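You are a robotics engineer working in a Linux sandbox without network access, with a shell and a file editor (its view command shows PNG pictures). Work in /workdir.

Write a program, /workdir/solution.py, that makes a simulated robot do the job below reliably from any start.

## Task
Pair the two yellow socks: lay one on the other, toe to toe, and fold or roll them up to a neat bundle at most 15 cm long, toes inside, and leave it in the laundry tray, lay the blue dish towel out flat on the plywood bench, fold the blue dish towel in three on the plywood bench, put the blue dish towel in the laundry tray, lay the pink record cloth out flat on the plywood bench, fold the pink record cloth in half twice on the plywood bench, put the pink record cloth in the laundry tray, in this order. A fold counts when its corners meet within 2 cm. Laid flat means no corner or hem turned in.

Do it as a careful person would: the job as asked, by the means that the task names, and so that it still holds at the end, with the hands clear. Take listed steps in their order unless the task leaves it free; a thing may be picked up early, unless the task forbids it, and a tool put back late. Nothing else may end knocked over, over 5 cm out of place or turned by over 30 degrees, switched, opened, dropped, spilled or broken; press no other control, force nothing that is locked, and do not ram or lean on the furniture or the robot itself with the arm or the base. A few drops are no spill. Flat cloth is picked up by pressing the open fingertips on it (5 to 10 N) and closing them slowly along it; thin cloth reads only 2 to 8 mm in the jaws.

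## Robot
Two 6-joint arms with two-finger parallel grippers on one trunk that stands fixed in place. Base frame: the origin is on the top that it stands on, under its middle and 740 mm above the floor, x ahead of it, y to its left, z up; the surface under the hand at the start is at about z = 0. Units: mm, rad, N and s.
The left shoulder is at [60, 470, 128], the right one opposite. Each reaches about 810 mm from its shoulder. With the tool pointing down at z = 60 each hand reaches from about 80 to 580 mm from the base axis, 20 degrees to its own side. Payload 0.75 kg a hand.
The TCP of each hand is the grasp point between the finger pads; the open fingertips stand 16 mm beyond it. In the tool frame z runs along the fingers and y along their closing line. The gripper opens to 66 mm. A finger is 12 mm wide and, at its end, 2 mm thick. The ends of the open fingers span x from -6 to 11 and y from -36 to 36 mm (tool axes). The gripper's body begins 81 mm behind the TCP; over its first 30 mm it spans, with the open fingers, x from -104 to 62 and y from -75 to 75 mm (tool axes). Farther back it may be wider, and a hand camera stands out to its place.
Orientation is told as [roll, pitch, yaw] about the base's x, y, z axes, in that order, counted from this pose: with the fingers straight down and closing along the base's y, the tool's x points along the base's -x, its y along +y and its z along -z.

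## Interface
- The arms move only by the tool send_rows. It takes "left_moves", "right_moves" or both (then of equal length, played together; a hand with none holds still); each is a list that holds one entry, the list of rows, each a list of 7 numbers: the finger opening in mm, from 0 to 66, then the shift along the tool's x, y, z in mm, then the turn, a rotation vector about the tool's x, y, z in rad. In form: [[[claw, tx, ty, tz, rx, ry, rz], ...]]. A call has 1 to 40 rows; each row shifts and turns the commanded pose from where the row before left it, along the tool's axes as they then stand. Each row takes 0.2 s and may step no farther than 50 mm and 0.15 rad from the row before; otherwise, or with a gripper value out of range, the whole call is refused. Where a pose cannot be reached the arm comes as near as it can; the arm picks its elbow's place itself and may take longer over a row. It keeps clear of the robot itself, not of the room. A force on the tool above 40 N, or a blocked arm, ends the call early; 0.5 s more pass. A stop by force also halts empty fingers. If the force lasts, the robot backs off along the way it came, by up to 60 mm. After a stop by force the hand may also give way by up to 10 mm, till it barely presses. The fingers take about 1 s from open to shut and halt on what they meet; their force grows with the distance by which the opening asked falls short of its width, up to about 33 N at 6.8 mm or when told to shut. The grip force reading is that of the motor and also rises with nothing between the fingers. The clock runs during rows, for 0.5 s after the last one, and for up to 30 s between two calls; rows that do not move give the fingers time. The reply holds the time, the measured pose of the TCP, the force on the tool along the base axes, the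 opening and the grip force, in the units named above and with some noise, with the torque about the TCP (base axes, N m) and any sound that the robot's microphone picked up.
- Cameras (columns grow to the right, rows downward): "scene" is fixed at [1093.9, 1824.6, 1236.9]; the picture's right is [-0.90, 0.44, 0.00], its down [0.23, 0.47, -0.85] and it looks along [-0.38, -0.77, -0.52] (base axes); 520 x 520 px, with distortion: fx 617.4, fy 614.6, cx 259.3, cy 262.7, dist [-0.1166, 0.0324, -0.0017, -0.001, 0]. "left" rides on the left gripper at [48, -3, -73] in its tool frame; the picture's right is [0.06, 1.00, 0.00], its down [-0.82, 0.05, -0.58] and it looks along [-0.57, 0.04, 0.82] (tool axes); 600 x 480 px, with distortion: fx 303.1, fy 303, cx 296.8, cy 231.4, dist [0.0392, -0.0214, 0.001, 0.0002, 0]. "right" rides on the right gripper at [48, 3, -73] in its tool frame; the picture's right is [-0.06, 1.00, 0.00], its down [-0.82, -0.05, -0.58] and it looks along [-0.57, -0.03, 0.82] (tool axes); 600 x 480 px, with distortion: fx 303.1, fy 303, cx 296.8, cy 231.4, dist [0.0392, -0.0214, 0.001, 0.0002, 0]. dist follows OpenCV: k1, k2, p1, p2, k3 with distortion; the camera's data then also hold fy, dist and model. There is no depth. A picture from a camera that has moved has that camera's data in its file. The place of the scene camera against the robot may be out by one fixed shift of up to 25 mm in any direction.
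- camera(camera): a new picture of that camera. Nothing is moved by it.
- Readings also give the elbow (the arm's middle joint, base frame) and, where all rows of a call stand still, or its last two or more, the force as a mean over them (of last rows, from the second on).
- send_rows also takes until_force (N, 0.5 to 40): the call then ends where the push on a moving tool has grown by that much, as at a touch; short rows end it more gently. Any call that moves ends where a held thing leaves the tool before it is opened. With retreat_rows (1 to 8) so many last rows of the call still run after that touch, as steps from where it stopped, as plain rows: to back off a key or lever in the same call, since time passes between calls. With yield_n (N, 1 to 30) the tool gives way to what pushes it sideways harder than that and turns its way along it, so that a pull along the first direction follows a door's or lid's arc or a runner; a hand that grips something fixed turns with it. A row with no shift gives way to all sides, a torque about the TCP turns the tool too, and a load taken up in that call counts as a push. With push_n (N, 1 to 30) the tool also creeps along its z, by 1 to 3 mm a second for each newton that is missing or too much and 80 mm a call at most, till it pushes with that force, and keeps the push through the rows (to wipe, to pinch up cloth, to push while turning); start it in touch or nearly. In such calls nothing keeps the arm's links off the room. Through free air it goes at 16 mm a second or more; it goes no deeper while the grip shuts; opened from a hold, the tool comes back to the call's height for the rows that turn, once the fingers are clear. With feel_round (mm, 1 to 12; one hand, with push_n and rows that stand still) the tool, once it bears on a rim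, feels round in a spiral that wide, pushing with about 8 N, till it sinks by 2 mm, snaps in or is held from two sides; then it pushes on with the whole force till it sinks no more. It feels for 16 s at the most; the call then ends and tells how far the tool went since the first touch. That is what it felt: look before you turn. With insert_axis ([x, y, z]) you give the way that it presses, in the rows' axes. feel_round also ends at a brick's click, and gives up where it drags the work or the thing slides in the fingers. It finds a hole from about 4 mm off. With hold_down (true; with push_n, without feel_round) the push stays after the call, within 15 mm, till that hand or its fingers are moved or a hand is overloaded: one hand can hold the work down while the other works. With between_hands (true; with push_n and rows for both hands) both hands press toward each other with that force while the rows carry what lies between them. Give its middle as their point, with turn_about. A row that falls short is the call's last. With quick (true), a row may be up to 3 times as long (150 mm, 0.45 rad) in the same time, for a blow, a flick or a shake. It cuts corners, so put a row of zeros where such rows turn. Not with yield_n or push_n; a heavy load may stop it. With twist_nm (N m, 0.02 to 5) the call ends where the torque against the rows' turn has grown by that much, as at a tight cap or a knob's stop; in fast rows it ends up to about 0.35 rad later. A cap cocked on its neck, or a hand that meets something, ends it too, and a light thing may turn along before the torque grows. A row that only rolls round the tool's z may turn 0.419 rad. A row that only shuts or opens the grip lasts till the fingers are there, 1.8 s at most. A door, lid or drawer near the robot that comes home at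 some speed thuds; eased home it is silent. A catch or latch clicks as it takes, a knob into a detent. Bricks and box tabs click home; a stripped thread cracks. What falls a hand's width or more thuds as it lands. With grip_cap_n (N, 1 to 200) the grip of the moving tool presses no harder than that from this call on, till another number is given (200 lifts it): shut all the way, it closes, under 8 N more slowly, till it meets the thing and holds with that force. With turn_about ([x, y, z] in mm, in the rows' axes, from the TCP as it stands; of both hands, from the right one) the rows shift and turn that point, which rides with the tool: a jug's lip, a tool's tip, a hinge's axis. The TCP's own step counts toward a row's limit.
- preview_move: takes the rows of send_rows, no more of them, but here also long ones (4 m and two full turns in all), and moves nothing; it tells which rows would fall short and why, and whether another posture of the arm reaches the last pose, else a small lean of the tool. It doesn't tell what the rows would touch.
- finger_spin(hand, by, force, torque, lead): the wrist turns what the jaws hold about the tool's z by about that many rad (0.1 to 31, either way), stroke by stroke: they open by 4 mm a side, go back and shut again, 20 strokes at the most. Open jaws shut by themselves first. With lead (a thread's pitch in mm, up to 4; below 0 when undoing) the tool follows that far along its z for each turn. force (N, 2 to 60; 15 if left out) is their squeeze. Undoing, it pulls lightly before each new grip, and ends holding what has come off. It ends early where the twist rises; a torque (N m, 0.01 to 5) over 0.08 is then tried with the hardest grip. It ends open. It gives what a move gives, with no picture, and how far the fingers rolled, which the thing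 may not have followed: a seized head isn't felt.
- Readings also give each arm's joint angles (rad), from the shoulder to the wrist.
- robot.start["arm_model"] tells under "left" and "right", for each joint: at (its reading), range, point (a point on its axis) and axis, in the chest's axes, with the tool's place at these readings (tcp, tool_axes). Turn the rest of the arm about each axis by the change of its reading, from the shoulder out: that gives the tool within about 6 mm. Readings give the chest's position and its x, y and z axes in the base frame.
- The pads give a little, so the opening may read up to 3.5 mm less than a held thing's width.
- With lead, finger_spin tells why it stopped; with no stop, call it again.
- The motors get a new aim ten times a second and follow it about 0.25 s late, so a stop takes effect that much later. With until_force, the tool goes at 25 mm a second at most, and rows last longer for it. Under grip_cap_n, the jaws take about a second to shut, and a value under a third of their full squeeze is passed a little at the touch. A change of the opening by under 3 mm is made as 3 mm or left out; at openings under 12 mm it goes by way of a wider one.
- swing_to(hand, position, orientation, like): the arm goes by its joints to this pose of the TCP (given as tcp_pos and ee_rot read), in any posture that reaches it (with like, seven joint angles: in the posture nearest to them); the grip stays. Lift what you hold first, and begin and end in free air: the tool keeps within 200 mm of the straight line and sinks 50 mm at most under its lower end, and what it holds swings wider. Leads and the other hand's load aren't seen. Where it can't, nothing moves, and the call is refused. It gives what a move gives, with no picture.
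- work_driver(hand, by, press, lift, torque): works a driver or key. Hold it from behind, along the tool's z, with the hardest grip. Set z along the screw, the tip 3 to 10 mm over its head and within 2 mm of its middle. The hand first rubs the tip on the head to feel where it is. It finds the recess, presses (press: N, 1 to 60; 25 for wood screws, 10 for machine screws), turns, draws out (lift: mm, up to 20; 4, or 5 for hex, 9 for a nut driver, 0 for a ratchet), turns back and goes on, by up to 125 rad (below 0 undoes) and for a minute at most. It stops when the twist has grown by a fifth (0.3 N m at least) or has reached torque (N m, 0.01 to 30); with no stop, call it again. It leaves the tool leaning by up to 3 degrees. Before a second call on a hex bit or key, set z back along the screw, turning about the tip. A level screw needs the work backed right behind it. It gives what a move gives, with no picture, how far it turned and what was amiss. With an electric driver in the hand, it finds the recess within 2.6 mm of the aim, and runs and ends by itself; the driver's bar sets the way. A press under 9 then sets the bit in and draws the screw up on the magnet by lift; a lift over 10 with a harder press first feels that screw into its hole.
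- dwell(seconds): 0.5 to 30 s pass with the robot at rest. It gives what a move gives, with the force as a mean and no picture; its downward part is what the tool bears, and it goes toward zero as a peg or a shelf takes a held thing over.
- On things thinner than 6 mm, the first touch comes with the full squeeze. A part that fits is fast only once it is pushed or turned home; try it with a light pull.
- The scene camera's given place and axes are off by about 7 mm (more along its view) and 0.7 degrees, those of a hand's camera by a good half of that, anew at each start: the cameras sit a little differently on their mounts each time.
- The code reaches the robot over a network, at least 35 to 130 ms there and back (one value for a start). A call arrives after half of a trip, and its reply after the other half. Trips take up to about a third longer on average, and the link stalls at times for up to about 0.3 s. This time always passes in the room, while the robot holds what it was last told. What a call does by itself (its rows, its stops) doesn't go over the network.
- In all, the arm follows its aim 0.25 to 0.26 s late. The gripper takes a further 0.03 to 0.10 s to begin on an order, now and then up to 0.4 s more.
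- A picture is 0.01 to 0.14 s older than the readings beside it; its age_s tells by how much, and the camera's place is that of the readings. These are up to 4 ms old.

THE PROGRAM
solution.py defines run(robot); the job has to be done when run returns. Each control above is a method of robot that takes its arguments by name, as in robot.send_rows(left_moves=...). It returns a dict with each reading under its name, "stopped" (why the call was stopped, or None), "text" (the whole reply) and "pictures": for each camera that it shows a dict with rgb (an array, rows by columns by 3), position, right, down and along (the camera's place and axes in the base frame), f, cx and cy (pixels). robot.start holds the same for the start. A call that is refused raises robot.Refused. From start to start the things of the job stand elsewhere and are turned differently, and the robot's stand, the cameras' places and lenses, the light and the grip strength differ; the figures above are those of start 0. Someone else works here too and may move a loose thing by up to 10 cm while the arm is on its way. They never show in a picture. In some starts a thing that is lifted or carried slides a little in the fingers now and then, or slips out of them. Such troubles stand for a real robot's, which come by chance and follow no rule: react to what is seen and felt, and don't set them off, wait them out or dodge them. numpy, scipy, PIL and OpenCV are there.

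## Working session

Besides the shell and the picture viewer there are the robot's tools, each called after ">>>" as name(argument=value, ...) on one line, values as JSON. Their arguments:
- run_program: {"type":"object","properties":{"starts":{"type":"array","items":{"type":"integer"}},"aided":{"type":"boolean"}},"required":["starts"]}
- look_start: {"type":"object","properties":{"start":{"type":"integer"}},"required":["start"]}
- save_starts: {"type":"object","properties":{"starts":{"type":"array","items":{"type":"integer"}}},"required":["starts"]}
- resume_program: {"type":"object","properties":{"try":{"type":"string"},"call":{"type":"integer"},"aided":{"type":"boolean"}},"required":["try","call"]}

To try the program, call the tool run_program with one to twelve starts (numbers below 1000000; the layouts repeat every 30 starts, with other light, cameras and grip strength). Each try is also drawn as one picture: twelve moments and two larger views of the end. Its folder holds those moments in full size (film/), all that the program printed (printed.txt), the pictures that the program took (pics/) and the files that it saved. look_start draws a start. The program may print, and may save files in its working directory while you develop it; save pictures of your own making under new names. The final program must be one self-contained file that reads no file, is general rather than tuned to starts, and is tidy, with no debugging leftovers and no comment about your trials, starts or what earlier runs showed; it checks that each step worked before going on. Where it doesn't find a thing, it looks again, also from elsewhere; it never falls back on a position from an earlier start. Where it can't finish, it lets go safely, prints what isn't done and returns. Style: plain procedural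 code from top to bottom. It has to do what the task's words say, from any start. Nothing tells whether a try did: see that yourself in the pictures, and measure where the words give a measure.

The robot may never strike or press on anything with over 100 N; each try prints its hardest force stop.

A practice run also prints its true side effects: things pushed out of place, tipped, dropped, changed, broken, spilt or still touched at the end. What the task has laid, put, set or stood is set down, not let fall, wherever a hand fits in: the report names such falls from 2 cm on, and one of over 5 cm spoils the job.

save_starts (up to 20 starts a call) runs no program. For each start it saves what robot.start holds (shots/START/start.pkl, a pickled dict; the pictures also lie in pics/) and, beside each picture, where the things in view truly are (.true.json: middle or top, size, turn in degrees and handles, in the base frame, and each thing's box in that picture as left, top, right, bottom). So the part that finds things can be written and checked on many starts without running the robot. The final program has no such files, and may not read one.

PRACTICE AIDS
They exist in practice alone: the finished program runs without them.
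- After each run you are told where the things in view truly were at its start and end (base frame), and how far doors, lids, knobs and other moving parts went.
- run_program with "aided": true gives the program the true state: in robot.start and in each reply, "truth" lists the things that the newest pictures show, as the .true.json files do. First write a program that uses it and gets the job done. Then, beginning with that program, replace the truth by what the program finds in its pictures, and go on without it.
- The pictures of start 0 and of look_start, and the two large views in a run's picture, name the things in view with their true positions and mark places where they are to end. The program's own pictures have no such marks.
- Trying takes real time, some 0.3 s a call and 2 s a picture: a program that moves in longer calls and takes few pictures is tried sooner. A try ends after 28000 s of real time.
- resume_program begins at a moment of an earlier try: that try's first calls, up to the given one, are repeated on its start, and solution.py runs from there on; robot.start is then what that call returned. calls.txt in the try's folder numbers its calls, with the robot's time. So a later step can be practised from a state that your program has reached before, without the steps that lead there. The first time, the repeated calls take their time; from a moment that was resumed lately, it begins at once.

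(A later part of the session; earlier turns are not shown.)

```bash
cd /workdir/dev; head -c 29000 e_cloth.py
```

```text
# ---------------------------------------------------------------- laying a cloth out flat

# A cloth is laid out along its lane. One that is short enough lands flatter when it is laid toward the robot: `away` is the cost of not doing so.
TOWEL = dict(name='blue dish towel', colour='blue', width=274.0, length=403.0, lane=10.0, away=0.0)
RECORD_CLOTH = dict(name='pink record cloth', colour='pink', width=259.0, length=259.0, lane=20.0, away=1.5)
TRAILS = {'right': (vec(190, 140), vec(0.6, -0.8)), 'left': (vec(450, 200), vec(-0.55, -0.83))}
PARKING = vec(295, -435)
NEARLY_FLAT, RIDGE = 0.85, 44.0


def share_of(cloth, shape):
    return shape['area'] / (cloth['width'] * cloth['length'])


def hem_grips(shape, box):
    """Grips on the hem at which a box begins, as near to its two corners as the cloth lies under the finger."""
    grips = []
    for j in (0, 1):
        along, inward = unit(box[0, 1 - j] - box[0, j]), unit(box[1, j] - box[0, j])
        places = [box[0, j] + inset * along + DEPTH * inward for inset in INSET + np.arange(0, 61, 5)]
        grips.append((next((at for at in places if shape['mask'][cell_of(at - 10 * along)]), places[-1]), inward))
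    return grips


def corner_grips(shape, corner, inward):
    """Three ways to pinch a corner, each with its cost: square to the hem that is to be held, along its own axis, or along the hem."""
    along = across(inward) * np.sign(across(inward) @ corner['inward'])
    ways, costs = (inward, corner['inward'], along), (0.0, 0.6 * abs(corner['inward'] @ inward) + 0.1, 1.2)
    if shape['doubled'] and corner['angle'] > 1.15:
        # With both fingers standing on the cloth, the pinch takes only the upper of two layers.
        grips = [(corner['at'] + 27 * corner['inward'] + RIDGE * way, way) for way in ways]
    else:
        grips = [(corner['at'] + 23 * corner['inward'] + (26 - 10 * corner['inward'] @ way) * way, way) for way in ways]
        grips[1] = tip_grip(shape, corner['at'])
    return zip(costs, grips)


def holds_on(cloth, shape):
    """The ways to hold a cloth in two places, each with its cost: best are two sound corners of a short hem."""
    width, length, line = cloth['width'], cloth['length'], shape['line']
    options = []
    if share_of(cloth, shape) > NEARLY_FLAT:
        for way in (vec(1, 0), vec(0, 1), vec(0, -1), vec(-1, 0)):
            box = box_of(shape, way)
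            hems = sides_of(box)[1]
            long = hems.mean() > width + 50
            cost = sum(min(dent(shape, at), 30) for at in box[0]) / 6 + np.clip((length if long else width) - hems[0] - 8, 0, 40) / 8
            options.append((cost - 6 + 7 * long + 2 * cloth['away'] * (way[0] >= 0), hem_grips(shape, box)))
        return options
    for a, b in permutations([c for c in corners_of(shape) if c['angle'] < 2.15], 2):
        arc = np.roll(line, -a['index'], 0)[:(b['index'] - a['index']) % len(line)]
        span, along = norm(b['at'] - a['at']), unit(b['at'] - a['at'])
        if len(arc) > len(line) / 2 or span < 175:
            continue
        bulge = cross(arc - a['at'], along)
        lines = (0, width), (1, length), (2.5, np.hypot(width, length))
        cost = min([cost + abs(full - span) / 60 for cost, full in lines if span < full + 14], default=9)
        cost += min(bulge.max(), 120) / 40 + max(-bulge.min() - 20, 0) / 10 + sum(max(c['angle'] - 1.75, 0) / 0.2 for c in (a, b))
        for (more_a, grip_a), (more_b, grip_b) in product(*(corner_grips(shape, c, across(along)) for c in (a, b))):
            options.append((cost + more_a + more_b, [grip_a, grip_b]))
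    return options


def best_hold(cloth, shape, anew, shun):
    """The most promising two-handed hold, with the turn that brings the hands abreast; None if none is any good.

    If it is to be done `anew`, a hold that turns the cloth is preferred, since the last one did no good.
    """
    best, least = None, 7.0
    for cost, pair in sorted(holds_on(cloth, shape), key=lambda option: option[0]):
        for left, right in (pair, pair[::-1]):
            span = left[0] - right[0]
            turn = wrap(np.pi / 2 - angle_of(span))
            room = norm(span) - 45 * sum(abs(inward @ unit(span)) for at, inward in pair)
            if cost < least and abs(turn) < 1.85 and room > 140 + 70 * np.clip(abs(turn) - 0.5, 0, 1):
                again = all(any(norm(at - 30 * inward - p) < 60 for p in shun) for at, inward in pair)
                total = cost + 0.4 * abs(turn) + anew * (abs(turn) < 0.6) + 2.5 * again + effort('left', left) + effort('right', right)
                total += cloth['away'] * (turned(left[1] + right[1], turn)[0] > -0.5)
                if total < least and wrist_gap({'left': left, 'right': right}, turn) > 235:
                    best, least = ({'left': left, 'right': right}, turn), total
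    log('RES hold', round(least, 1), best)  #DEV
    return best


def lay(cloth, shape, grips, turn):
    """Lifts a cloth with both hands, pulls it taut and lays it out, held hem first; returns where it was let go.

    A hem is laid down on its other face: so the crease of the pinch curls it up and does not tuck it under.
    """
    def abreast(x, z):
        # A cloth that is held by its long side goes to the right, where both hands will reach its short hem.
        y = min(cloth['lane'] if gap < width + 10 else -100, tray_edge() - 60 - gap / 2)
        return {h: pose((x, y + SIDE[h] * gap / 2), z, yaws[h], (0, -SIDE[h] * lean_for(gap))) for h in HANDS}

    if not take(shape, grips, dict.fromkeys(grips, turn), RIDGE + 2 if shape['doubled'] else 52):
        return [at for at, inward in grips.values()]
    width, length, gap = cloth['width'], cloth['length'], hand_gap()
    yaws = {h: np.clip(S['aim'][h][3] + turn + SIDE[h], -2.1, 2.1) - SIDE[h] for h in HANDS}
    inward = {h: turned(grips[h][1], turn) for h in HANDS}
    slack = min((full - 2 * INSET - gap for full in (width, length)), key=abs)
    if abs(slack) < 25:
        gap += max(slack, 0) / 2
    elif carry(*hoist(abreast(270, 300))):
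        gap = stretch(np.hypot(width, length) - 60)
    hang = (length if gap < width + 10 else width) - DEPTH
    way = vec(-1 if (inward['left'] + inward['right'])[0] < -0.5 and gap < length else 1, 0)
    run = min(hang + (35 if abs(gap + 2 * INSET - width) < 20 else 110), 390 if way[0] > 0 else 370)
    places = {h: leaning_back(h, p, way) for h, p in abreast(150 + run if way[0] > 0 else 220, 7).items()}
    log('RES lay', 'away' if way[0] > 0 else 'toward', round(gap), run, [p[4:] for p in places.values()])  #DEV
    if not spread(places, run * way, hang, brush=way):
        return []
    if D.get('lay'): snap('left'); note('released', cloth['colour']); peek('released')  #DEV
    inward = {h: vec(-way[0] * abs(v[0]), v[1]) for h, v in inward.items()}
    stroke({h: (p[:2] + PIN * inward[h], inward[h]) for h, p in places.items()})
    return [p[:2] for p in places.values()]


def flaws_of(cloth, shape, slack):
    """Where a cloth that lies nearly flat falls short of its full outline: by how much, and a grip to stroke from."""
    box = box_of(shape, vec(1, 0))
    sizes = np.array(sides_of(box))
    full = vec(cloth['length'], cloth['width'])[::1 if sizes[0].mean() > sizes[1].mean() else -1]
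    axes = unit((box[1] - box[0]).sum(0)), unit((box[:, 1] - box[:, 0]).sum(0))
    lack = full * max((sizes.mean(1) / full).max() - 0.01, 1) - sizes.mean(1) + 2
    flaws = []
    for u, v in np.ndindex(5, 5):
        inward = vec((u == 0) - (u == 4), (v == 0) - (v == 4))
        if inward.any():
            along, beside = vec(4 - u, u) / 4, vec(4 - v, v) / 4
            at, way = beside @ (along @ box.swapaxes(0, 1)), unit(inward @ axes)
            short = np.maximum(full - 8, sizes.max(1) - 4) - [beside @ sizes[0], along @ sizes[1]]
            size = max(dent(shape, at) + 1, *np.abs(inward) * np.maximum(short, lack))
            flaws.append((size, at + max(52, 2 * dent(shape, at) + 18) * way, way))
    worst = []
    for size, at, way in sorted(flaws, key=lambda flaw: -flaw[0]):
        if size > 11 + slack and all(norm(at - grip[0]) > 100 for _, grip in worst):
            worst.append((size, (at, way)))
    log('RES flat?', sizes.round(0).tolist(), round(max(f[0] for f in flaws), 1), [g[1][0].round(0).tolist() for g in worst])  #DEV
    return worst


def flatten(cloth, shape, shun):
    """Lifts, lays and strokes a cloth again and again, till it lies flat with its length away from the robot.

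    Returns it, and notes as the lead the way from the hem that was held last to the other one.
    """
    widest, in_vain, slack, stroked, hold = 0.0, 0, 0.0, False, None
    for attempt in attempts(40):
        share = share_of(cloth, shape)
        note(f"flatten {attempt} share {share:.2f}", cloth['colour'])  #DEV
        if share > NEARLY_FLAT:
            box, flaws = box_of(shape, vec(1, 0)), flaws_of(cloth, shape, slack)
            handy = (sides_of(box)[0].mean() > cloth['length'] - 50 and unit(box[1, 0] - box[0, 0])[0] > 0.92
                     and abs(shape['centre'][1] - cloth['lane']) < 70 and 125 < box[..., 0].min() and box[..., 0].max() < 630)
            if handy and not flaws:
                S['lead'] = vec(-1 if shun and shun[0][0] > shape['centre'][0] else 1, 0)
                return shape
            if handy and flaws[0][0] < 45 and not stroked:
                for size, grip in flaws[:4]:
                    stroke({handier(grip): grip})
                shape, stroked = find(cloth['colour'], overview(shape['centre'][1]))[0], True
                slack += 1 if slack else 3
                continue
        in_vain, widest = (0 if share > min(widest + 0.04, NEARLY_FLAT) else in_vain + 1), max(widest, share)
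        shape['doubled'] = share < 0.6 and (hold is not None or shape['area'] > 0.88 * size_of(shape).prod())
        log('RES doubled', shape['doubled'])  #DEV
        hold = best_hold(cloth, shape, 3 * in_vain * (share < NEARLY_FLAT), shun) if in_vain < 3 and share > 0.38 else None
        if hold:
            shun = lay(cloth, shape, *hold)
        else:
            hand, grip = best_tip(shape, ('right', 'left'), shun)
            start, way = TRAILS[hand]
            hang = np.hypot(cloth['width'], cloth['length']) - DEPTH - 20
            run = way * min(hang + 110, 540 if hand == 'right' else 420)
            shun, widest = [start + run if trail(shape, hand, grip, start + run, run, hang) else grip[0]], 0.0
        shape, stroked = find(cloth['colour'], overview(cloth['lane'] - 30 if hold else -110))[0], False
    raise GiveUp('the %s does not lie flat' % cloth['name'])


# ---------------------------------------------------------------- folding a cloth and putting it away

FOLD_X, TRAY_AT_HAND = 380.0, vec(325, 35)

# The least and the most that a folded cloth may measure, in width and length, when its corners meet.
IN_THREE, IN_HALF, IN_FOUR = ((128, 268), (146, 291)), ((124, 254), (143, 284)), ((123, 126), (141, 143))


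def square_up(shape):
    """Draws a flat cloth that lies askew out along its shorter diagonal, or its corners could not meet."""
    for attempt in range(2):
        box = box_of(shape, vec(1, 0))
        diagonals = [(box[end, 1], box[1 - end, 0]) for end in (0, 1)]
        spans = [np.ptp(shape['line'] @ unit(left - right)) for left, right in diagonals]
        note(f"skew {spans[0] - spans[1]:.0f}", shape['colour'])  #DEV
        if np.ptp(spans) < 9:
            break
        ends = diagonals[np.argmin(spans)]
        inward = unit(ends[1] - ends[0])
        pull_apart({h: (at + 42 * SIDE[h] * inward, SIDE[h] * inward) for h, at in zip(HANDS, ends)}, 0.48 * np.ptp(spans) + 3)
        shape = find(shape['colour'], overview(shape['centre'][1]))[0]
    else: note('skew end', shape['colour'])  #DEV
    return shape


def grips_across(box, share, beyond):
    """By hand, grips near both sides of a box, so far beyond the line that cuts it at a share of its length."""
    line, inward = (1 - share) * box[0] + share * box[1], unit((box[1] - box[0]).sum(0))
    line = line[np.argsort(-line[:, 1])] + beyond * inward
    return {h: (at + 20 * unit(line.mean(0) - at), inward) for h, at in zip(HANDS, line)}


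def take_crease(shape, box, share):
    """Pinches a ridge up along the line at this share of a cloth's length; returns whether both hands have it."""
    grips = grips_across(box, share, RIDGE / 2)
    here = take(boxed(shape, box), grips, dict.fromkeys(grips, 0.0), RIDGE, tries=[(tilt, inset, 11) for tilt, inset, force in TRIES])
    note(f"fold {box.reshape(4, 2).round(0).tolist()} here {here}", shape['colour'])  #DEV
    return bool(here)


def fold_in_three(shape):
    """Takes a cloth a third from its far hem and lays that crease on the near hem, the far third trailing on top."""
    box = box_of(shape, vec(-1, 0))
    ends = grips_across(box, 1.0, 4 - RIDGE / 2)
    there = sight(boxed(shape, box), stances(ends, dict.fromkeys(ends, 0.0)), ends)
    if there and take_crease(shape, box, 1 / 3):
        places = {h: pose(at + there[h], 10, S['aim'][h][3], S['aim'][h][4:]) for h, (at, inward) in ends.items()}
        if flip({h: leaning_back(h, p, ends[h][1]) for h, p in places.items()}):
            snap('left'); note('laid', shape['colour'])  #DEV
            stroke({h: (p[:2] - PIN * ends[h][1], -ends[h][1]) for h, p in places.items()})
    return find(shape['colour'], overview(shape['centre'][1]), 6.0)[0]


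def fold_in_half(shape, way):
    """Lifts a cloth by its middle line till both halves hang, and lays them down along `way`, the crease leading."""
    box, goal = box_of(shape, way), vec(FOLD_X, -30) + 58 * way
    # The ridge rises a little toward the finger that stands still, so it is aimed short of the middle.
    if take_crease(shape, box, 0.477):
        gap, turn = hand_gap(), wrap(angle_of(way) - angle_of((box[1] - box[0]).sum(0)))
        places = {h: pose(goal + vec(0, SIDE[h] * gap / 2), 8, p[3] + turn, p[4:]) for h, p in S['aim'].items()}
        if spread({h: leaning_back(h, p, way) for h, p in places.items()}, 150 * way, 115, 30, glide=105):
            snap('left'); note('laid', shape['colour'])  #DEV
            stroke({h: (p[:2] - PIN * way, -way) for h, p in places.items()})
    return find(shape['colour'], overview(shape['centre'][1]), 6.0)[0]


def look_at_edge():
    """Pictures of the right edge of the bench; notes where that is."""
    pics = look_at(vec(FOLD_X, -430))
    S['edge'] = right_edge(pics, FOLD_X)
    return pics


def corner_toward(shape, way):
    """The corner of a folded cloth that lies farthest along `way`, and the direction that halves it."""
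    box = box_of(shape, vec(1, 0))
    i, j = np.unravel_index((box @ way).argmax(), (2, 2))
    return box[i, j], unit(unit(box[1 - i, j] - box[i, j]) + unit(box[i, 1 - j] - box[i, j]))


def overhang(shape, locate, way, goal):
    """Slides a folded cloth till its end or corner toward `way` juts out so far over the right edge of the bench.

    `locate` tells where that is, and which way leads into the cloth. Returns the cloth anew, and a grip on the part that juts out or None.
    """
    for attempt in range(7):
        end, inward = locate(shape, way)
        juts, turn = S['edge'] - end[1], wrap(np.pi / 2 - angle_of(inward))
        note(f"overhang {juts:.0f} {inward}", shape['colour'])  #DEV
        if abs(juts - goal) < 3.6 + attempt and abs(turn) < 0.12 + 0.02 * attempt:
            return shape, (end + (juts - 2) * inward, inward)
        slide(end + 92 * inward, turn, vec(FOLD_X, S['edge'] - goal + 92 + np.clip(0.5 * (juts - goal), -5, 6)))
        shape, way = find(shape['colour'], look_at_edge(), shape['height'])[0], vec(0, -1)
    return shape, None


def take_overhang(tips, inward):
    """Reaches in from beside the bench, one finger under the jutting end, and grips all its layers flat."""
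    def lag():
        return np.r_[(where('right') - S['aim']['right'])[:3], 0, 0, 0]
    grip = pose(tips, 3, angle_of(inward) - np.pi / 2, 1.35 * inward)
    beside = raised(shifted(grip, -35 * inward), -3)
    travel({'right': raised(beside, 110)}, 56)
    for attempt in range(3):
        if (move({'right': beside, 'speed': 200}, {'right': shifted(beside, 10 * inward), 'speed': 50}, {'rows': 1})
                and move({'right': raised(shifted(grip, 5 * inward), 1) - lag(), 'speed': 80}, {'rows': 1})):
            move({'right': grip - lag(), 'grip': {'right': 0}, 'rows': 5}, {'rows': 4})
            peek('shut', ['right']); log('RES gripped', where('right') - grip, state('right'))  #DEV
        on_bench = S['last']['right_opening'] > 22
        if holds('right') and not on_bench:
            return True
        move({'grip': {'right': 56}, 'rows': 4}, {'right': beside, 'speed': 80})
        if not on_bench:
            break
        grip = shifted(grip, -7 * inward)
    move({'right': raised(beside, 110)})
    return False


def lay_flap(shape, far, inward, length):
    """Turns the held end of a strip over onto its far end, which it sights on the way, since the strip may slide."""
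    def stage(xy, z, lean):
        return pose(xy, z, angle_of(inward) - np.pi / 2, lean * inward)
    start = where('right')[:2]
    way = (2 * (far - start) @ inward - length) * inward
    legs = [{'right': stage(start + share * way, 5 + rise * norm(way), lean), 'speed': 120}
            for share, rise, lean in ((0.04, 0.12, 1.0), (0.2, 0.31, 0.6), (0.45, 0.4, 0.1), (0.68, 0.33, -0.35))]
    if not carry(*legs, {'rows': 1}):
        return put_down(['right'])
    slid = drift(dict(shape, window=25), snap('right'), far)
    note(f"over {slid} depth {length - (far - start) @ inward:.0f}", shape['colour'])  #DEV
    goal = start + way + (0 if slid is None else slid @ inward) * inward
    set_down([{'right': stage(goal - 10 * inward, 34, -0.7), 'speed': 120}], {'right': stage(goal, 15, -0.7)}, 24, inward)


def fold_over(shape, way):
    """Folds a strip's right end onto its left end at the edge of the bench; its crease lies toward `way`."""
    def right_end(strip, outward):
        # That end may droop, so it is measured off from the other one.
        box = box_of(strip, -outward)
        inward = unit((box[1] - box[0]).sum(0))
        return box[1].mean(0) - length * inward, inward

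    length = sides_of(box_of(shape, vec(0, 1)))[0].mean()
    look_at_edge()
    for attempt in range(3):
        shape, grip = overhang(shape, right_end, vec(0, -1), 24)
        if not grip:
            break
        tips, inward = grip[0] - 11 * way, grip[1]
        box = box_of(shape, inward)
        far = tips + (box[1].mean(0) - tips) @ inward * inward
        note(f"fold {box.reshape(4, 2).round(0).tolist()} here {S['edge']} {length:.0f}", shape['colour'])  #DEV
        if take_overhang(tips, inward):
            lay_flap(boxed(shape, box), far, inward, length)
        shape = find(shape['colour'], look_at_edge(), 7.0)[0]
        if size_of(shape)[1] < 240 or size_of(shape)[0] > 150:
            break
    return shape


def tow_into_tray(shape):
    """Takes the folded towel by its far side and draws it into the tray, which is brought next to it.

    On that side the fingers get all three layers, and the loose lower hem trails, so that it cannot be tucked under.
    """
    def stage(beyond, z):
        return {h: pose(in_tray(beyond - TRAY_SIZE[0] / 2, SIDE[h] * gap / 2), z, p[3], p[4:]) for h, p in S['aim'].items()}
    way = vec(1, 0)
    fetch_tray(vec(shape['line'][:, 0].max() + 52 + TRAY_SIZE[0] / 2, shape['centre'][1]))
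    for attempt in range(3):
        grips = grips_across(box_of(shape, -way), 0.0, 38)
        if take(shape, grips, dict.fromkeys(grips, 0.0), 56, 20, 3.5):
            gap = hand_gap() + 3
            peek('scooped'); note('scooped', 'blue')  #DEV
            places = stage(128, TRAY_FLOOR + 11)
            if set_down([{**stage(*point), 'speed': 150} for point in ((-35, 95), (25, 95), (65, 64), (112, 34))], places, 34, way):
                peek('released'); note('landed', 'blue')  #DEV
                stroke({h: (p[:2] - PIN * way, -way) for h, p in places.items()})
                snap('left'); note('landed stroked', 'blue')  #DEV
            return
        shape = find(shape['colour'], overview(shape['centre'][1]), 6.0)[0]


def lift_into_tray(shape, way):
    """Takes a square pack by its loose corners, which lie toward `way`, and lays it in the tray.

    Only the right hand gets a finger under the pack, at the edge of the bench, so the tray is brought within its reach.
    """
    fetch_tray(TRAY_AT_HAND)
    for way in (way, vec(0, -1), vec(0, -1)):
        shape, grip = overhang(find(shape['colour'], look_at_edge(), 7.0)[0], corner_toward, way, 33)
        if grip and take_overhang(*grip):
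            diagonal = unit(S['tray']['out'] + S['tray']['side'])
            place = pose(in_tray(40, -114), TRAY_FLOOR + 14, angle_of(diagonal) - np.pi / 2, 0.7 * diagonal)
            peek('lifted', ['right']); note('scooped', 'pink')  #DEV
            spread({'right': place}, -180 * diagonal, 165, 24)
            snap('right'); note('landed', 'pink')  #DEV
            return


def is_folded(shape, limits, ways, gap):
    """Whether a folded cloth has the square outline of its size, and its corners toward the `ways` meet within the gap."""
    size, slack = size_of(shape), max(gap - 20, 0) / 2
    judge(f"size {size} fill {shape['area'] / size.prod():.2f}", shape)  #DEV
    if not ((limits[0] < size + slack).all() and (size - slack < limits[1]).all() and shape['area'] > 0.9 * size.prod()):
        return False
    for way in ways:
        at, inward = corner_toward(shape, way)
        hand = min(HANDS, key=lambda h: distance(h, at))
        out = bearing(hand, at)
        pic = look({hand: pose(at - 25 * inward, 55 + shape['height'], out + wrap(angle_of(inward) - out))})[0]
        note(f"gap {corner_gap(pic, shape, at, inward):.0f} {way}", shape['colour']); log('RES gapat', *at, *inward, shape['height'])  #DEV
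        if corner_gap(pic, shape, at, inward) > gap:
            return False
    return True


def fold_towel(shape, gap):
    """Folds the towel in three and puts it in the tray; returns it anew, and whether all went well."""
    corners = [vec(x, y) for x in (-1, 1) for y in (1, -1)]
    shape = fold_in_three(shape)
    if not is_folded(shape, IN_THREE, corners, gap + 3):
        return shape, False
    tow_into_tray(shape)
    put_tray_back()
    shape = find(shape['colour'], tray_pictures(), 10.0)[0]
    return shape, lies_in_tray(shape) and is_folded(shape, IN_THREE, corners, gap + 3)


def fold_record_cloth(shape, gap):
    """Folds the record cloth in half twice and puts it in the tray; returns it anew, and whether all went well."""
    way, left = S['lead'], vec(0, 1)
    shape = fold_in_half(shape, way)
    if not is_folded(shape, IN_HALF, (left - way, -left - way), gap):
        return shape, False
    shape = fold_over(shape, way)
    if not is_folded(shape, IN_FOUR, [left - way], gap):
        return shape, False
    lift_into_tray(shape, left - way)
    put_tray_back()
    shape = find(shape['colour'], tray_pictures(), 11.0)[0]
    return shape, lies_in_tray(shape) and is_folded(shape, IN_FOUR, [vec(-1, -1)], gap + 1)


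def fold_away(cloth, fold, pics):
    """Lays a cloth out flat, folds it and puts it in the tray; begins anew where a step comes out badly."""
    shape, shun = find(cloth['colour'], pics, 8.0)[0], []
    for attempt in attempts(12):
        shape, done = fold(square_up(flatten(cloth, shape, shun)), 20 + attempt / 2)
        if done:
            return
        shun = [corner_toward(shape, S['lead'] + vec(0, y))[0] for y in (1, -1)]
    raise GiveUp('the %s does not stay folded' % cloth['name'])


def park(cloth, pics):
    """Moves a heap to the far right, out of the way of the other things."""
    for attempt in range(4):
        shape = find(cloth['colour'], pics, 12.0)[0]
        if shape['line'][:, 1].max() < -285:
            break
        grip = min(middle_grips(shape), key=lambda g: effort('right', g) + abs(g[1][0]))
        if take(shape, {'right': grip}, {'right': 0.0}, 60, top=50):
            place = moved_to('right', PARKING, 30)
            set_down(hoist({'right': raised(place, 230)}) + [{'right': raised(place, 50)}], {'right': place}, 60)
        pics = look_at(PARKING) + look_at(shape['centre'])
```

```bash
cd /workdir/dev; tail -c +29001 e_cloth.py
```

```text
(no output)
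```

```bash
cd /workdir/dev; cat f_sock.py g_run.py; cat x16.py
```

```text
# ---------------------------------------------------------------- the socks

SOCK_DEPTH, PAIR_DEPTH, BUNDLE_DEPTH, SOCK_HEIGHT = 40.0, 46.0, 50.0, 5.0
NEAR_LANE, FAR_LANE = 175.0, 390.0


def find_socks(pics):
    """The socks, told apart even where they just touch; one patch only where they overlap."""
    found = find('yellow', pics, SOCK_HEIGHT, 2)
    if sum(s['area'] for s in found) < 30000 and len(found) == 1:
        found = find('yellow', survey(), SOCK_HEIGHT, 2)
    whole = found[0]
    room = ndimage.distance_transform_edt(whole['mask']) * CELL
    for waist in range(6, 34, 3) if len(found) == 1 and whole['area'] > 33000 else ():
        labels, count = ndimage.label(room > waist)
        cores = 1 + np.argsort(-np.bincount(labels.ravel())[1:])[:2]
        if count > 1 and (labels == cores[1]).sum() > 30:
            first, second = (ndimage.distance_transform_edt(labels != k) for k in cores)
            return [{**whole, **shape_of(whole['mask'] & part, whole['known'])} for part in (first <= second, first > second)]
    return found


def ends_of(shape):
    """By hand, the end of a long thing on its side and the way from there into the thing; None for a heap."""
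    line, body = shape['line'], GRID[shape['mask']]
    tips = [shape['centre']]
    for turn in range(3):
        tips.append(line[np.linalg.norm(line - tips[-1], axis=1).argmax()])
    if norm(tips[-1] - tips[-2]) < 260:
        return None
    ends = []
    for tip in sorted(tips[-2:], key=lambda p: -p[1]):
        near = body[np.linalg.norm(body - tip, axis=1) < 140]
        inward = unit(near.mean(0) - tip)
        for turn in range(3):
            along = near @ inward - (near @ inward).min()
            first, second = (near[np.abs(along - depth) < 18].mean(0) for depth in (36, 80))
            inward = unit(second - first)
        ends.append((first - (first @ inward - (near @ inward).min()) * inward, inward))
    return dict(zip(HANDS, ends))


def deep_in(end, depth):
    return end[0] + depth * end[1], end[1]


def bend_of(shape):
    """The middle of a flat sock at its heel, and the way in which the heel juts out."""
    ends = ends_of(shape)
    normal = across(unit(ends['left'][0] - ends['right'][0]))
    off = (shape['line'] - ends['left'][0]) @ normal
    heel = np.abs(off).argmax()
    bulge = normal * np.sign(off[heel])
    return shape['line'][off * np.sign(off[heel]) > abs(off[heel]) - 6].mean(0) - 40 * bulge, bulge


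def lies_across(sock):
    """Whether a sock lies stretched out from left to right."""
    ends = ends_of(sock)
    return bool(ends) and ends['left'][0][1] - ends['right'][0][1] > 265 and 18000 < sock['area'] < 34000


def is_flat(sock, slack=0.0):
    """Whether a sock lies stretched out from left to right, with no twist in it."""
    if not lies_across(sock) or sock['area'] < 23500 - 500 * slack:
        return False
    room = ndimage.distance_transform_edt(sock['mask']) * CELL
    labels = ndimage.label(room > 25 - slack)[0]
    cores = [set(labels[np.linalg.norm(GRID - deep_in(end, 55)[0], axis=-1) < 25]) - {0} for end in ends_of(sock).values()]
    return bool(cores[0] & cores[1])


def ribbing(pic, end):
    """How clearly a picture shows lengthwise ribs, about 8 mm apart, near the end of a sock."""
    steps = np.arange(-32, 32) * 0.8
    along, over = np.meshgrid(*[np.fft.fftfreq(64, 0.8)] * 2, indexing='ij')
    ribs = (np.abs(np.hypot(along, over) - 0.125) < 0.03) & (np.abs(along) < 0.7 * np.abs(over))
    peaks = []
    for depth in (18, 32):
        flat = end[0] + (depth + steps[:, None, None]) * end[1] + steps[None, :, None] * across(end[1])
        u, v = project(pic, np.dstack([flat, np.full((64, 64), SOCK_HEIGHT)]))
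        rgb = cv2.remap(pic['rgb'].astype(np.float32), u, v, cv2.INTER_LINEAR) + 2
        grey = np.log(rgb[..., :2].sum(-1))
        inside = ndimage.binary_erosion(likeness(cv2.GaussianBlur(rgb, (0, 0), 2), pic['hand'], 'yellow') > 0, iterations=3)
        fine = np.clip(grey - cv2.GaussianBlur(grey, (0, 0), 3), -0.05, 0.05) * inside
        peaks.append(np.abs(np.fft.fft2(fine * np.outer(np.hanning(64), np.hanning(64))))[ribs].max())
    return max(peaks)


def toe_hand(sock):
    """The hand on whose side the toe lies: the other end shows the ribs of the cuff."""
    ends = ends_of(sock)
    views = stances({h: deep_in(end, 25) for h, end in ends.items()}, dict.fromkeys(HANDS, 0.0))
    ribs = {pic['hand']: ribbing(pic, ends[pic['hand']]) for pic in look({h: backed(p, 150) for h, p in views.items()})}
    t = min(D['truth']['yellow sock'], key=lambda t: norm(xy(t['centre']) - sock['centre']))  #DEV
    log('RES ribs', {h: round(float(v), 1) for h, v in ribs.items()}, 'true toe', min(HANDS, key=lambda h: norm(ends[h][0] - xy(t['own_corners'][0]))))  #DEV
    return min(ribs, key=ribs.get)


def cuff_of(sock):
    """The end of a sock that shows the ribs of the cuff, however it lies; None if none does."""
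    if ends_of(sock):
        return ends_of(sock)[other(toe_hand(sock))]
    pic, line = look_at(sock['centre'])[0], sock['line']
    ends = np.array([(line[i], across(unit(line[(i + 8) % len(line)] - line[i - 8]))) for i in range(0, len(line), 5)])
    ribs = ndimage.uniform_filter1d([ribbing(pic, end) for end in ends], 5, mode='wrap')
    at, inward = ndimage.uniform_filter1d(ends, 5, axis=0, mode='wrap')[ribs.argmax()]
    log('RES cuff', at, inward, ribs.max().round(1), np.median(ribs).round(1))  #DEV
    return (at, unit(inward)) if ribs.max() > 8.5 else None


def move_sock(sock, goals, bulge, z):
    """Lifts a sock by both ends and lays them on the goals, turning it over if its heel should jut the other way."""
    ends = ends_of(sock)
    over = np.pi * np.sign(bulge[0]) * (bend_of(sock)[1] @ bulge < 0)
    turns = {h: wrap(angle_of(goals[h][1]) - angle_of(ends[h][1])) - SIDE[h] * over for h in HANDS}
    grips = {h: off_rim(deep_in(ends[h], SOCK_DEPTH), 58) for h in HANDS}
    if None in grips.values():
        trail_sock(sock, FAR_LANE, 'left')
        return False
    if not take(sock, grips, turns, 58, top=15):
        return False
    depths = {h: norm(grips[h][0] - ends[h][0]) for h in HANDS}
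    places = {h: moved_to(h, deep_in(goals[h], depths[h])[0], z, turns[h]) for h in HANDS}

    def stage(off, height):
        return {h: raised(shifted(p, off * bulge), z + height) for h, p in places.items()}
    legs = [{**stage(off, height), 'speed': 150} for off, height in ((85, 100), (50, 55), (8, 16))]
    if not set_down(hoist(stage(100, 140)) + [{'rows': 2}] + legs, places, 34):
        return False
    stroke({h: deep_in(goals[h], depths[h] + 15) for h in HANDS}, z)
    return True


def trail_sock(sock, lane, side, shun=None):
    """Draws a sock out along a lane toward a hand's side: by its cuff, or by a tip away from the places to shun."""
    cuff = cuff_of(sock) if shun is None else None
    grip = cuff and off_rim(deep_in(cuff, SOCK_DEPTH))
    if not grip or min(effort(h, grip) for h in HANDS) == np.inf:
        grip = best_tip(sock, HANDS, shun or ())[1]
    hand = 'left' if effort('left', grip) < 2 else handier(grip)
    goal = vec(lane, SIDE[side] * (min(215, tray_edge() - 40) if hand == side else 145))
    trail(sock, hand, grip, goal, vec(0, 385 * SIDE[side]), 315)
    return goal


def gap_between(a, b):
    """How far each cell of the second patch lies from the first."""
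    return ndimage.distance_transform_edt(~a['mask'])[b['mask']] * CELL


def stack_socks(pics):
    """Lays one sock flat in the middle of the bench and the other on it, toe to toe; returns the pair and its toe side."""
    toe, last, slack = None, vec(0, 0), 0.0
    for attempt in attempts(24):
        socks = sorted(find_socks(pics), key=lambda s: (is_flat(s, slack) and s['centre'][0] > NEAR_LANE + 60, s['centre'][0]))
        base, second = socks[-1], socks[0]
        shun = [last] if attempt % 4 == 3 else None
        note(f"socks {[(int(s['area']), is_flat(s, slack), s['centre'].round(0).tolist()) for s in socks]} toe {toe}", 'sock')  #DEV
        if len(socks) == 1:
            lane = FAR_LANE if base['line'][:, 0].min() < NEAR_LANE + 30 else NEAR_LANE
            toe, last = None, trail_sock(base, lane, 'left', [last])
        elif not is_flat(base, slack):
            toe, last, slack = None, trail_sock(base, FAR_LANE, 'left', shun), slack + 2
        else:
            toe = toe or toe_hand(base)
            ends, (bend, bulge) = ends_of(base), bend_of(base)
            middle = (ends['left'][0] + ends['right'][0]) / 2
            turn = wrap(np.pi / 2 - angle_of(ends['left'][0] - ends['right'][0]))
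            goal = vec(FAR_LANE - 40 * np.sign(bulge[0]), min(40 * SIDE[toe], tray_edge() - 225))
            if norm(goal - middle) + 100 * abs(turn) > (60 if gap_between(base, second).min() > 30 else 25):
                goals = {h: (goal + turned(at - middle, turn), turned(inward, turn)) for h, (at, inward) in ends.items()}
                toe = toe if move_sock(base, goals, turned(bulge, turn), 8) else None
            elif not lies_across(second) or toe_hand(second) != toe:
                last = trail_sock(second, NEAR_LANE, other(toe), shun)
            elif move_sock(second, ends, bulge, 12):
                pair = find('yellow', overview(), 8.0)[0]
                note(f"paired {pair['area']} {base['area']} {(gap_between(base, pair) > 22).sum() * 4}", 'sock')  #DEV
                if lies_on(pair, base):
                    return pair, toe
                toe = None
        pics = overview(60)
    raise GiveUp('the socks do not lie on each other')


def lies_on(pair, base):
    """Whether two socks together cover little more than the lower one did."""
    return ends_of(pair) is not None and (gap_between(base, pair) > 22).sum() * CELL ** 2 < 600


def fold_socks(pair, toe):
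    """Folds the feet onto the legs and the cuffs over the feet; returns the bundle, or what came of it."""
    for attempt in range(4):
        ends = ends_of(pair)
        if not ends:
            break
        grip, cuff = deep_in(ends[toe], PAIR_DEPTH), ends[other(toe)][0]
        leg = unit(cuff - bend_of(pair)[0])
        turn = wrap(angle_of(leg) - angle_of(grip[1]))
        if take(pair, {toe: grip}, {toe: turn}, 64, 15, 4.0):
            flip({toe: moved_to(toe, cuff - (PAIR_DEPTH + 40) * leg, 20, turn)}, 40)
        pair = find('yellow', overview(), 14.0)[0]
        note(f"foot folded {size_of(pair)}", 'sock')  #DEV
    for attempt in range(4):
        width, length = size_of(pair)
        if not (width < 125 and 175 < length < 255):
            break
        grip, behind = end_grip(pair, -leg, PAIR_DEPTH)
        hand = other(toe)
        if take(pair, {hand: grip}, {hand: 0.0}, 64, 25, 4.0):
            goal = grip[0] + (behind - PAIR_DEPTH + 18) * grip[1]
            if flip({hand: moved_to(hand, goal, 28)}, 40):
                stroke({hand: (goal - 18 * grip[1], -grip[1])}, 30)
        pair = find('yellow', overview(), 22.0)[0]
        note(f"bundle {size_of(pair)}", 'sock')  #DEV
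    return pair


def is_bundle(shape):
    width, length = size_of(shape)
    return width < 122 and length < 140 and np.linalg.norm(shape['line'][:, None] - shape['line'], axis=-1).max() < 152


def put_in_tray(bundle):
    """Takes the bundle by its left end and lays it in the far left corner of the tray; returns it anew."""
    find_tray(tray_pictures())
    way = S['tray']['side']
    for attempt in range(4):
        grip, behind = end_grip(bundle, vec(0, -1), BUNDLE_DEPTH)
        turn = wrap(angle_of(-way) - angle_of(grip[1]))
        if take(bundle, {'left': grip}, {'left': turn}, OPEN, 45, 15.0):
            goal = in_tray(92, 92) + (behind - BUNDLE_DEPTH) / 2 * way
            spread({'left': leaning_back('left', moved_to('left', goal, TRAY_FLOOR + 19.5, turn), way)}, 110 * way, behind + 20, 60)
            pics = tray_pictures()
            find_tray(pics)
            return find('yellow', pics, bundle['height'] + TRAY_FLOOR)[0]
        bundle = find('yellow', look_at(bundle['centre']), bundle['height'])[0]
    return bundle


def pair_socks(pics):
    """Makes a bundle of the socks and puts it in the tray; begins anew where a step comes out badly."""
    for attempt in attempts(6):
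        pair, toe = stack_socks(pics)
        bundle = fold_socks(pair, toe)
        if is_bundle(bundle):
            bundle = put_in_tray(bundle)
            note(f"in tray {size_of(bundle)} {beyond_rim(bundle['line'], S['tray']).max():.0f}", 'sock')  #DEV
            if is_bundle(bundle) and lies_in_tray(bundle):
                return
        pics = survey()
    raise GiveUp('the socks do not stay in a bundle')


# ---------------------------------------------------------------- the job

def run(robot):
    to_do = ['the socks, paired, in the tray', 'the dish towel, folded, in the tray', 'the record cloth, folded, in the tray']
    begin(robot)
    try:
        pics = survey()
        calibrate(pics)
        learn_bench(pics)
        find_tray(pics)
        heap = find(TOWEL['colour'], pics, 12.0)[0]['centre']
        park(RECORD_CLOTH, pics)
        pair_socks(overview(60))
        to_do.pop(0)
        fold_away(TOWEL, fold_towel, look_at(heap))
        to_do.pop(0)
        fold_away(RECORD_CLOTH, fold_record_cloth, look_at(PARKING))
    except (GiveUp, robot.Refused) as reason:
        print('Stopped: %s. Not done: %s.' % (reason, '; '.join(to_do)))
        put_down(HANDS)
    move({h: raised(S['aim'][h], 260) for h in HANDS}, {h: rest(h) for h in HANDS})
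def main(robot):
    s, pics = setup(robot); D['cap'] = 540; log('RES', s)
    clear_socks()
    if s in (1, 3, 5, 13, 17, 25):
        heap = xy(truth('blue')['centre']); park(RECORD_CLOTH, look_at(xy(truth('pink')['centre'])))
        fold_away(TOWEL, fold_towel, look_at(heap)); log('RES done b', S['last']['time_s'])
        return
    dump('right', xy(truth('blue')['centre']), vec(300, 30)); overview(); dump('left', xy(truth('blue')['centre']), in_tray(-95, 30))
    fold_away(RECORD_CLOTH, fold_record_cloth, look_at(xy(truth('pink')['centre']))); log('RES done p', S['last']['time_s'])
```

```bash
cd /workdir/dev; cat d_see.py; cat build.py | head -60
```

```text
# ---------------------------------------------------------------- seeing things on the bench

CELL = 2.0
ORIGIN = vec(-40, -600)
GRID = np.stack(np.meshgrid(np.arange(410) * CELL + ORIGIN[0], np.arange(650) * CELL + ORIGIN[1], indexing='ij'), -1)


def cell_of(xy):
    index = np.round((np.asarray(xy)[..., :2] - ORIGIN) / CELL).astype(int)
    return np.clip(index[..., 0], 0, GRID.shape[0] - 1), np.clip(index[..., 1], 0, GRID.shape[1] - 1)


def warped(pic, height):
    """A picture as seen from above on a level plane, and how well each cell is seen."""
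    u, v = project(pic, np.dstack([GRID, np.full(GRID.shape[:2], height)]))
    rgb = cv2.remap(cv2.GaussianBlur(pic['rgb'].astype(np.float32), (0, 0), 0.7), u, v, cv2.INTER_LINEAR) + 2
    room = cv2.distanceTransform(np.pad(S['free'][pic['hand']][1:-1, 1:-1], 1), cv2.DIST_L2, 3)
    place = camera_pose(pic)[0]
    far = ((GRID - place[:2]) ** 2).sum(-1) + (place[2] - height) ** 2
    return rgb, np.minimum(cv2.remap(room, u, v, cv2.INTER_LINEAR) / 25, 1) ** 2 * (300 * place[2] / far) ** 4


def learn_bench(pics):
    """Notes the tint of the bench in each camera, against which all colours are judged, and how far it reaches."""
    S['wood'] = {}
    middle = (np.abs(GRID - [350, -50]) < [200, 280]).all(-1)
    for hand in HANDS:
        views = [warped(p, 0) for p in pics if p['hand'] == hand]
        rgb = np.concatenate([view[middle & (weight > 0)] for view, weight in views])
        S['wood'][hand] = np.median(np.log(rgb[:, ::2] / rgb[:, 1:2]), 0)
    wood = ndimage.binary_opening(top_view(pics, 'wood', 0.0)[0], iterations=5)
    hull = cv2.convexHull(np.argwhere(wood)[:, ::-1].astype(np.int32))
    S['bench'] = cv2.fillConvexPoly(np.zeros(wood.shape, np.uint8), hull, 1) > 0
    for hand in HANDS:
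        S['bench'] &= np.linalg.norm(GRID - S['shoulder'][hand][:2], axis=-1) > 130


def likeness(rgb, hand, colour):
    """Above zero where the colour is seen."""
    red, blue = np.moveaxis(np.log(rgb[..., ::2] / rgb[..., 1:2]) - S['wood'][hand], -1, 0)
    if colour == 'yellow':
        score = np.minimum(-blue - 0.23, 0.45 - np.abs(red - 0.1))
    elif colour == 'blue':
        score = np.minimum(-red - 0.15, blue - 0.39)
    elif colour == 'pink':
        score = np.minimum(red + 0.6 * blue - 0.28, np.minimum(red, blue - 0.05))
    elif colour == 'wood':
        score = np.minimum(0.12 - np.abs(red), 0.14 - np.abs(blue))
    else:
        score = np.minimum(np.minimum(0.17 - np.abs(blue - 0.31), 0.16 - np.abs(red + 0.16)), rgb[..., 1] / 80 - 1)
    return np.clip(score, -0.15, 0.15)


def top_view(pics, colour, height):
    """Where on the bench the pictures show a colour, and where they show anything."""
    total, sure = np.zeros((2, *GRID.shape[:2]))
    for pic in pics:
        rgb, weight = warped(pic, height)
        seen = weight > 0
        score, bright = likeness(rgb[seen], pic['hand'], colour), rgb[seen].max(-1)
        weight = weight[seen] * ((bright > 62) | ((bright > 28) & (score > 0.1)))
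        total[seen] += weight * score
        sure[seen] += weight
    known = sure > 1e-5
    score = cv2.GaussianBlur(np.where(known, total / (sure + 1e-12), -0.05), (0, 0), 0.8)
    return ndimage.binary_opening(score > 0), known


def shape_of(mask, known):
    """The outline of a patch, counterclockwise with a point every 2 mm, and which of it is truly seen."""
    line = max(cv2.findContours(mask.astype(np.uint8), cv2.RETR_EXTERNAL, cv2.CHAIN_APPROX_NONE)[0], key=len)[:, 0, ::-1]
    line = ndimage.gaussian_filter1d(line * CELL + ORIGIN, 1.0, axis=0, mode='wrap')
    if cross(line, np.roll(line, -1, 0)).sum() < 0:
        line = line[::-1]
    closed = np.vstack([line, line[:1]])
    run = np.r_[0, np.cumsum(np.linalg.norm(np.diff(closed, axis=0), axis=1))]
    line = np.stack([np.interp(np.arange(0, run[-1], 2.0), run, closed[:, k]) for k in (0, 1)], 1)
    hidden = ndimage.binary_dilation(ndimage.binary_opening(~known & ~mask, iterations=2), iterations=4)
    return dict(mask=mask, known=known, line=line, seen=~hidden[cell_of(line)],
                area=mask.sum() * CELL ** 2, centre=GRID[mask].mean(0))


def patches(pics, colour, height):
    """The patches of a colour on the bench, the largest first."""
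    mask, known = top_view(pics, colour, height)
    mask = ndimage.binary_fill_holes(mask)
    labels, count = ndimage.label(mask)
    sizes = np.bincount(labels.ravel(), minlength=count + 1)[1:] * CELL ** 2
    shapes = [shape_of(labels == k + 1, known) for k in np.argsort(-sizes) if sizes[k] > 3000]
    return [dict(s, colour=colour, height=height, all=mask, window=40) for s in shapes if S['bench'][cell_of(s['centre'])]]


def line_through(points):
    """The middle and direction (first point toward last) of a line fit, and the largest miss."""
    middle = points.mean(0)
    way = np.linalg.svd(points - middle, full_matrices=False)[2][0]
    way = way * np.sign(way @ (points[-1] - points[0]))
    return middle, way, float(np.abs(cross(points - middle, way)).max())


def corners_of(shape):
    """The points where an outline turns sharply; the lower its flaw, the more one is like a cloth's corner."""
    line, count = shape['line'], len(shape['line'])
    before, after = line - np.roll(line, 12, 0), np.roll(line, -12, 0) - line
    turn = np.arctan2(cross(before, after), (before * after).sum(1))
    found = []
    for i in np.nonzero((turn > 0.7) & (turn == ndimage.maximum_filter1d(turn, 25, mode='wrap')))[0]:
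        (a, back, rough_a), (b, ahead, rough_b) = (line_through(line[(i + s * np.arange(4, 21)) % count]) for s in (-1, 1))
        angle = np.arctan2(cross(ahead, back), ahead @ back) % (2 * np.pi)
        meet = a + back * cross(b - a, ahead) / cross(back, ahead) if 0.3 < angle < 2.8 else line[i]
        blunt = np.linalg.norm(line - meet, axis=1).min()
        found.append(dict(at=meet if blunt < 7 else line[i], index=i, hems=(ahead, back), inward=unit(ahead + back), angle=angle,
                          flaw=abs(angle - np.pi / 2) / 0.25 + max(blunt - 3, 0) / 3 + (rough_a + rough_b) / 4))
    return found


def axis_of(shape, way):
    """Of the four directions along the smallest rectangle round an outline, the nearest to `way`."""
    slant = np.radians(cv2.minAreaRect(shape['line'].astype(np.float32))[2])
    return heading(angle_of(way) + wrap(4 * (slant - angle_of(way))) / 4)


def box_of(shape, way):
    """A four-sided fit to an outline: box[i, j] is the corner at end i along `way` and on side j across it."""
    line, ahead = shape['line'], axis_of(shape, way)
    local = line @ np.c_[ahead, across(ahead)]
    low, high = local.min(0), local.max(0)
    local = (2 * local - low - high) / (high - low)
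    sides = {}
    for axis in (0, 1):
        for end in (0, 1):
            on_side = (np.abs(local[:, 1 - axis]) < 0.72) & (local[:, axis] * (2 * end - 1) > 0)
            fit = cv2.fitLine(line[on_side].astype(np.float32), cv2.DIST_L1, 0, 0.01, 0.01).ravel().astype(float)
            sides[axis, end] = fit[2:], fit[:2]
    box = np.zeros((2, 2, 2))
    for i, j in np.ndindex(2, 2):
        (a, u), (b, v) = sides[0, i], sides[1, j]
        box[i, j] = a + u * cross(b - a, v) / cross(u, v)
    return box


def boxed(shape, box):
    """A patch whose outline is taken to be just its box."""
    corners = box.reshape(4, 2)[[0, 2, 3, 1]]
    inside = np.all([cross(b - a, GRID - a) > 0 for a, b in zip(corners, np.roll(corners, -1, 0))], 0)
    return dict(shape, all=inside, window=85)


def dent(shape, at):
    """How far a patch falls short of a place."""
    return 0.0 if shape['mask'][cell_of(at)] else np.linalg.norm(shape['line'] - at, axis=1).min()


def sides_of(box):
    """The two lengths and the two widths of a box."""
    return np.linalg.norm(box[1] - box[0], axis=1), np.linalg.norm(box[:, 1] - box[:, 0], axis=1)


def size_of(shape):
    """The width and the length of the smallest rectangle round an outline."""
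    return np.sort(cv2.minAreaRect(shape['line'].astype(np.float32))[1])


def drift(shape, pic, at):
    """How far a picture shows the outline near a place from where it was; None if it is not there any more."""
    mask, known = top_view([pic], shape['colour'], shape['height'])
    mask = ndimage.binary_fill_holes(mask)
    i, j = cell_of(at)
    new, old = (np.pad((2.0 * m - 1) * k, size)[i:i + 2 * size + 1, j:j + 2 * size + 1].astype(np.float32)
                for m, k, size in ((mask, known, shape['window']), (shape['all'], 1, shape['window'] + 13)))
    shifts = np.stack(np.mgrid[13:-14:-1, 13:-14:-1], -1) * CELL
    fit = cv2.matchTemplate(old, new, cv2.TM_CCORR) / max(np.abs(new).sum(), 1) - 1e-4 * (shifts ** 2).sum(-1)
    best = shifts[np.unravel_index(fit.argmax(), fit.shape)]
    log('    drift', pic['hand'], best, round(float(fit.max()), 2))  #DEV
    return best if fit.max() > 0.75 and norm(best) < 22 else None


def part_at(mask, seed):
    """The connected part of a mask that covers most of a region."""
    labels = ndimage.label(mask)[0]
    return labels == np.bincount(labels[seed], minlength=2)[1:].argmax() + 1


def corner_gap(pic, shape, corner, inward):
    """How far apart a close picture shows the corners of the layers at a corner of a folded cloth.

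    Hems show as fine lines, so the top layer is what lies free of lines round the middle.
    """
    grey = np.log(pic['rgb'].sum(-1) + 6.0)
    xx, yy, xy = (ndimage.gaussian_filter(grey, 1.3, order) for order in ((0, 2), (2, 0), (1, 1)))
    local = np.stack(np.mgrid[-25:115, -60:61], -1).astype(float)
    middle = (np.abs(local - [100, 0]) < 20).all(-1)
    u, v = project(pic, np.dstack([corner + local @ np.array([inward, across(inward)]), np.full(middle.shape, shape['height'])]))
    lines = cv2.remap(cv2.GaussianBlur(np.abs(xx + yy) + np.hypot(xx - yy, 2 * xy), (0, 0), 1.5), u, v, cv2.INTER_LINEAR)
    rgb = cv2.remap(cv2.GaussianBlur(pic['rgb'].astype(np.float32), (0, 0), 1.2), u, v, cv2.INTER_LINEAR) + 2
    cloth = part_at(ndimage.binary_opening((likeness(rgb, pic['hand'], shape['colour']) > 0) & (rgb.max(-1) > 45)), middle)
    top = part_at(ndimage.binary_opening(cloth & (lines < 2.1 * np.median(lines[middle])), iterations=3), middle)
    if not top.any():
        return np.inf
    tips = np.array([part[(part @ heading(slant)).argmin()] for part, slant in
                     ((local[top] - [7, 0], 0), (local[cloth], -0.55), (local[cloth], 0.55))])
    D['cg'] = rgb, cloth, top, tips  #DEV
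    return np.linalg.norm(tips[:, None] - tips, axis=-1).max()


def right_edge(pics, x):
    """How far to the right the bench reaches about so far ahead."""
    wood = ndimage.binary_closing(top_view(pics, 'wood', 0.0)[0], iterations=2)
    (first, last), (_, inside) = cell_of([[x - 140, 0], [x + 140, -500]])
    runs = np.argmin(wood[first:last, inside::-1], axis=1)
    if (runs > 5).sum() < 20:
        raise GiveUp('the edge of the bench is not to be seen')
    return GRID[0, inside, 1] - (np.median(runs[runs > 5]) - 0.5) * CELL


# ---------------------------------------------------------------- the tray

TRAY_SIZE, TRAY_FLOOR, TRAY_RIM = vec(350, 320), 4.0, 35.0


def beyond_rim(points, tray):
    """How far places lie outside a tray's rim; below zero inside it."""
    return (np.abs((points - tray['centre']) @ np.c_[tray['out'], tray['side']]) - TRAY_SIZE / 2).max(-1)


def fit_tray(pics):
    """Where an outline of the tray's size best parts white from wood; None if it fits nowhere.

    Of the tray's axes, `out` runs away from the robot and `side` to its left.
    """
    white = top_view(pics, 'white', TRAY_RIM)[0].astype(np.float32) - top_view(pics, 'wood', TRAY_RIM)[0]
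    around = np.stack(np.mgrid[-125:126, -125:126], -1) * CELL
    best, most = None, 0.45
    for yaw in np.radians(np.arange(-30, 31)):
        tray = dict(centre=vec(0, 0), out=heading(yaw), side=across(heading(yaw)))
        gap = beyond_rim(around, tray)
        ring = -np.sign(gap) * np.maximum(22 - np.abs(gap), 0)
        fit = cv2.filter2D(white, -1, (ring / np.abs(ring).sum()).astype(np.float32), borderType=cv2.BORDER_CONSTANT)
        if fit.max() > most:
            best, most = dict(tray, centre=GRID[np.unravel_index(fit.argmax(), fit.shape)]), fit.max()
    log('RES tray', best and (best['centre'], np.degrees(angle_of(best['out'])).round()), round(float(most), 2), truth('laundry')['centre'], truth('laundry')['yaw'])  #DEV
    return best


def in_tray(out, side):
    return S['tray']['centre'] + out * S['tray']['out'] + side * S['tray']['side']


def tray_edge():
    """How far to the left the bench is free of the tray."""
    return min(in_tray(end * TRAY_SIZE[0] / 2, -TRAY_SIZE[1] / 2)[1] for end in (-1, 1))
import sys,pickle,numpy as np,glob,os,json,base64,re,cv2
parts=[a for a in sys.argv[1:] if '=' not in a]
if len(parts)==1: parts='a_arm b_cam d_see c_hand e_cloth f_sock z_dev x_common'.split()+parts
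opt=dict(a.split('=',1) for a in sys.argv[1:] if '=' in a)
src=''.join(open(f'/workdir/dev/{p}.py').read() for p in parts)
src+='\nREF='+open('/workdir/dev/ref.json').read()+'\n'
if 'state' in opt:
    st={}
    for key in opt['state'].split(','):
        run,v=key.split(':'); f=sorted(glob.glob(f'/workdir/runs/{run}/v*.pkl'))[int(v)-1 if int(v)>0 else int(v)]
        d=pickle.load(open(f,'rb')); n=d['n']+d.get('n0',0)
        t=[float(l.split()[1]) for l in open(f'/workdir/runs/{run}/calls.txt') if l.split()[0]==str(n)]
        st[key]=(base64.b64encode(pickle.dumps((d['S'],d['truth'],n,[]))),np.r_[d['S']['sent']['left'][0],d['S']['sent']['right'][0]].round().tolist(),t[0]); print(key,'resume at call',n,t)
    src+='STATE='+repr(st)+'\n'
if 'tune' in opt: src+='TUNE.update('+opt['tune']+')\n'
open('/workdir/solution.py','w').write(src)
```

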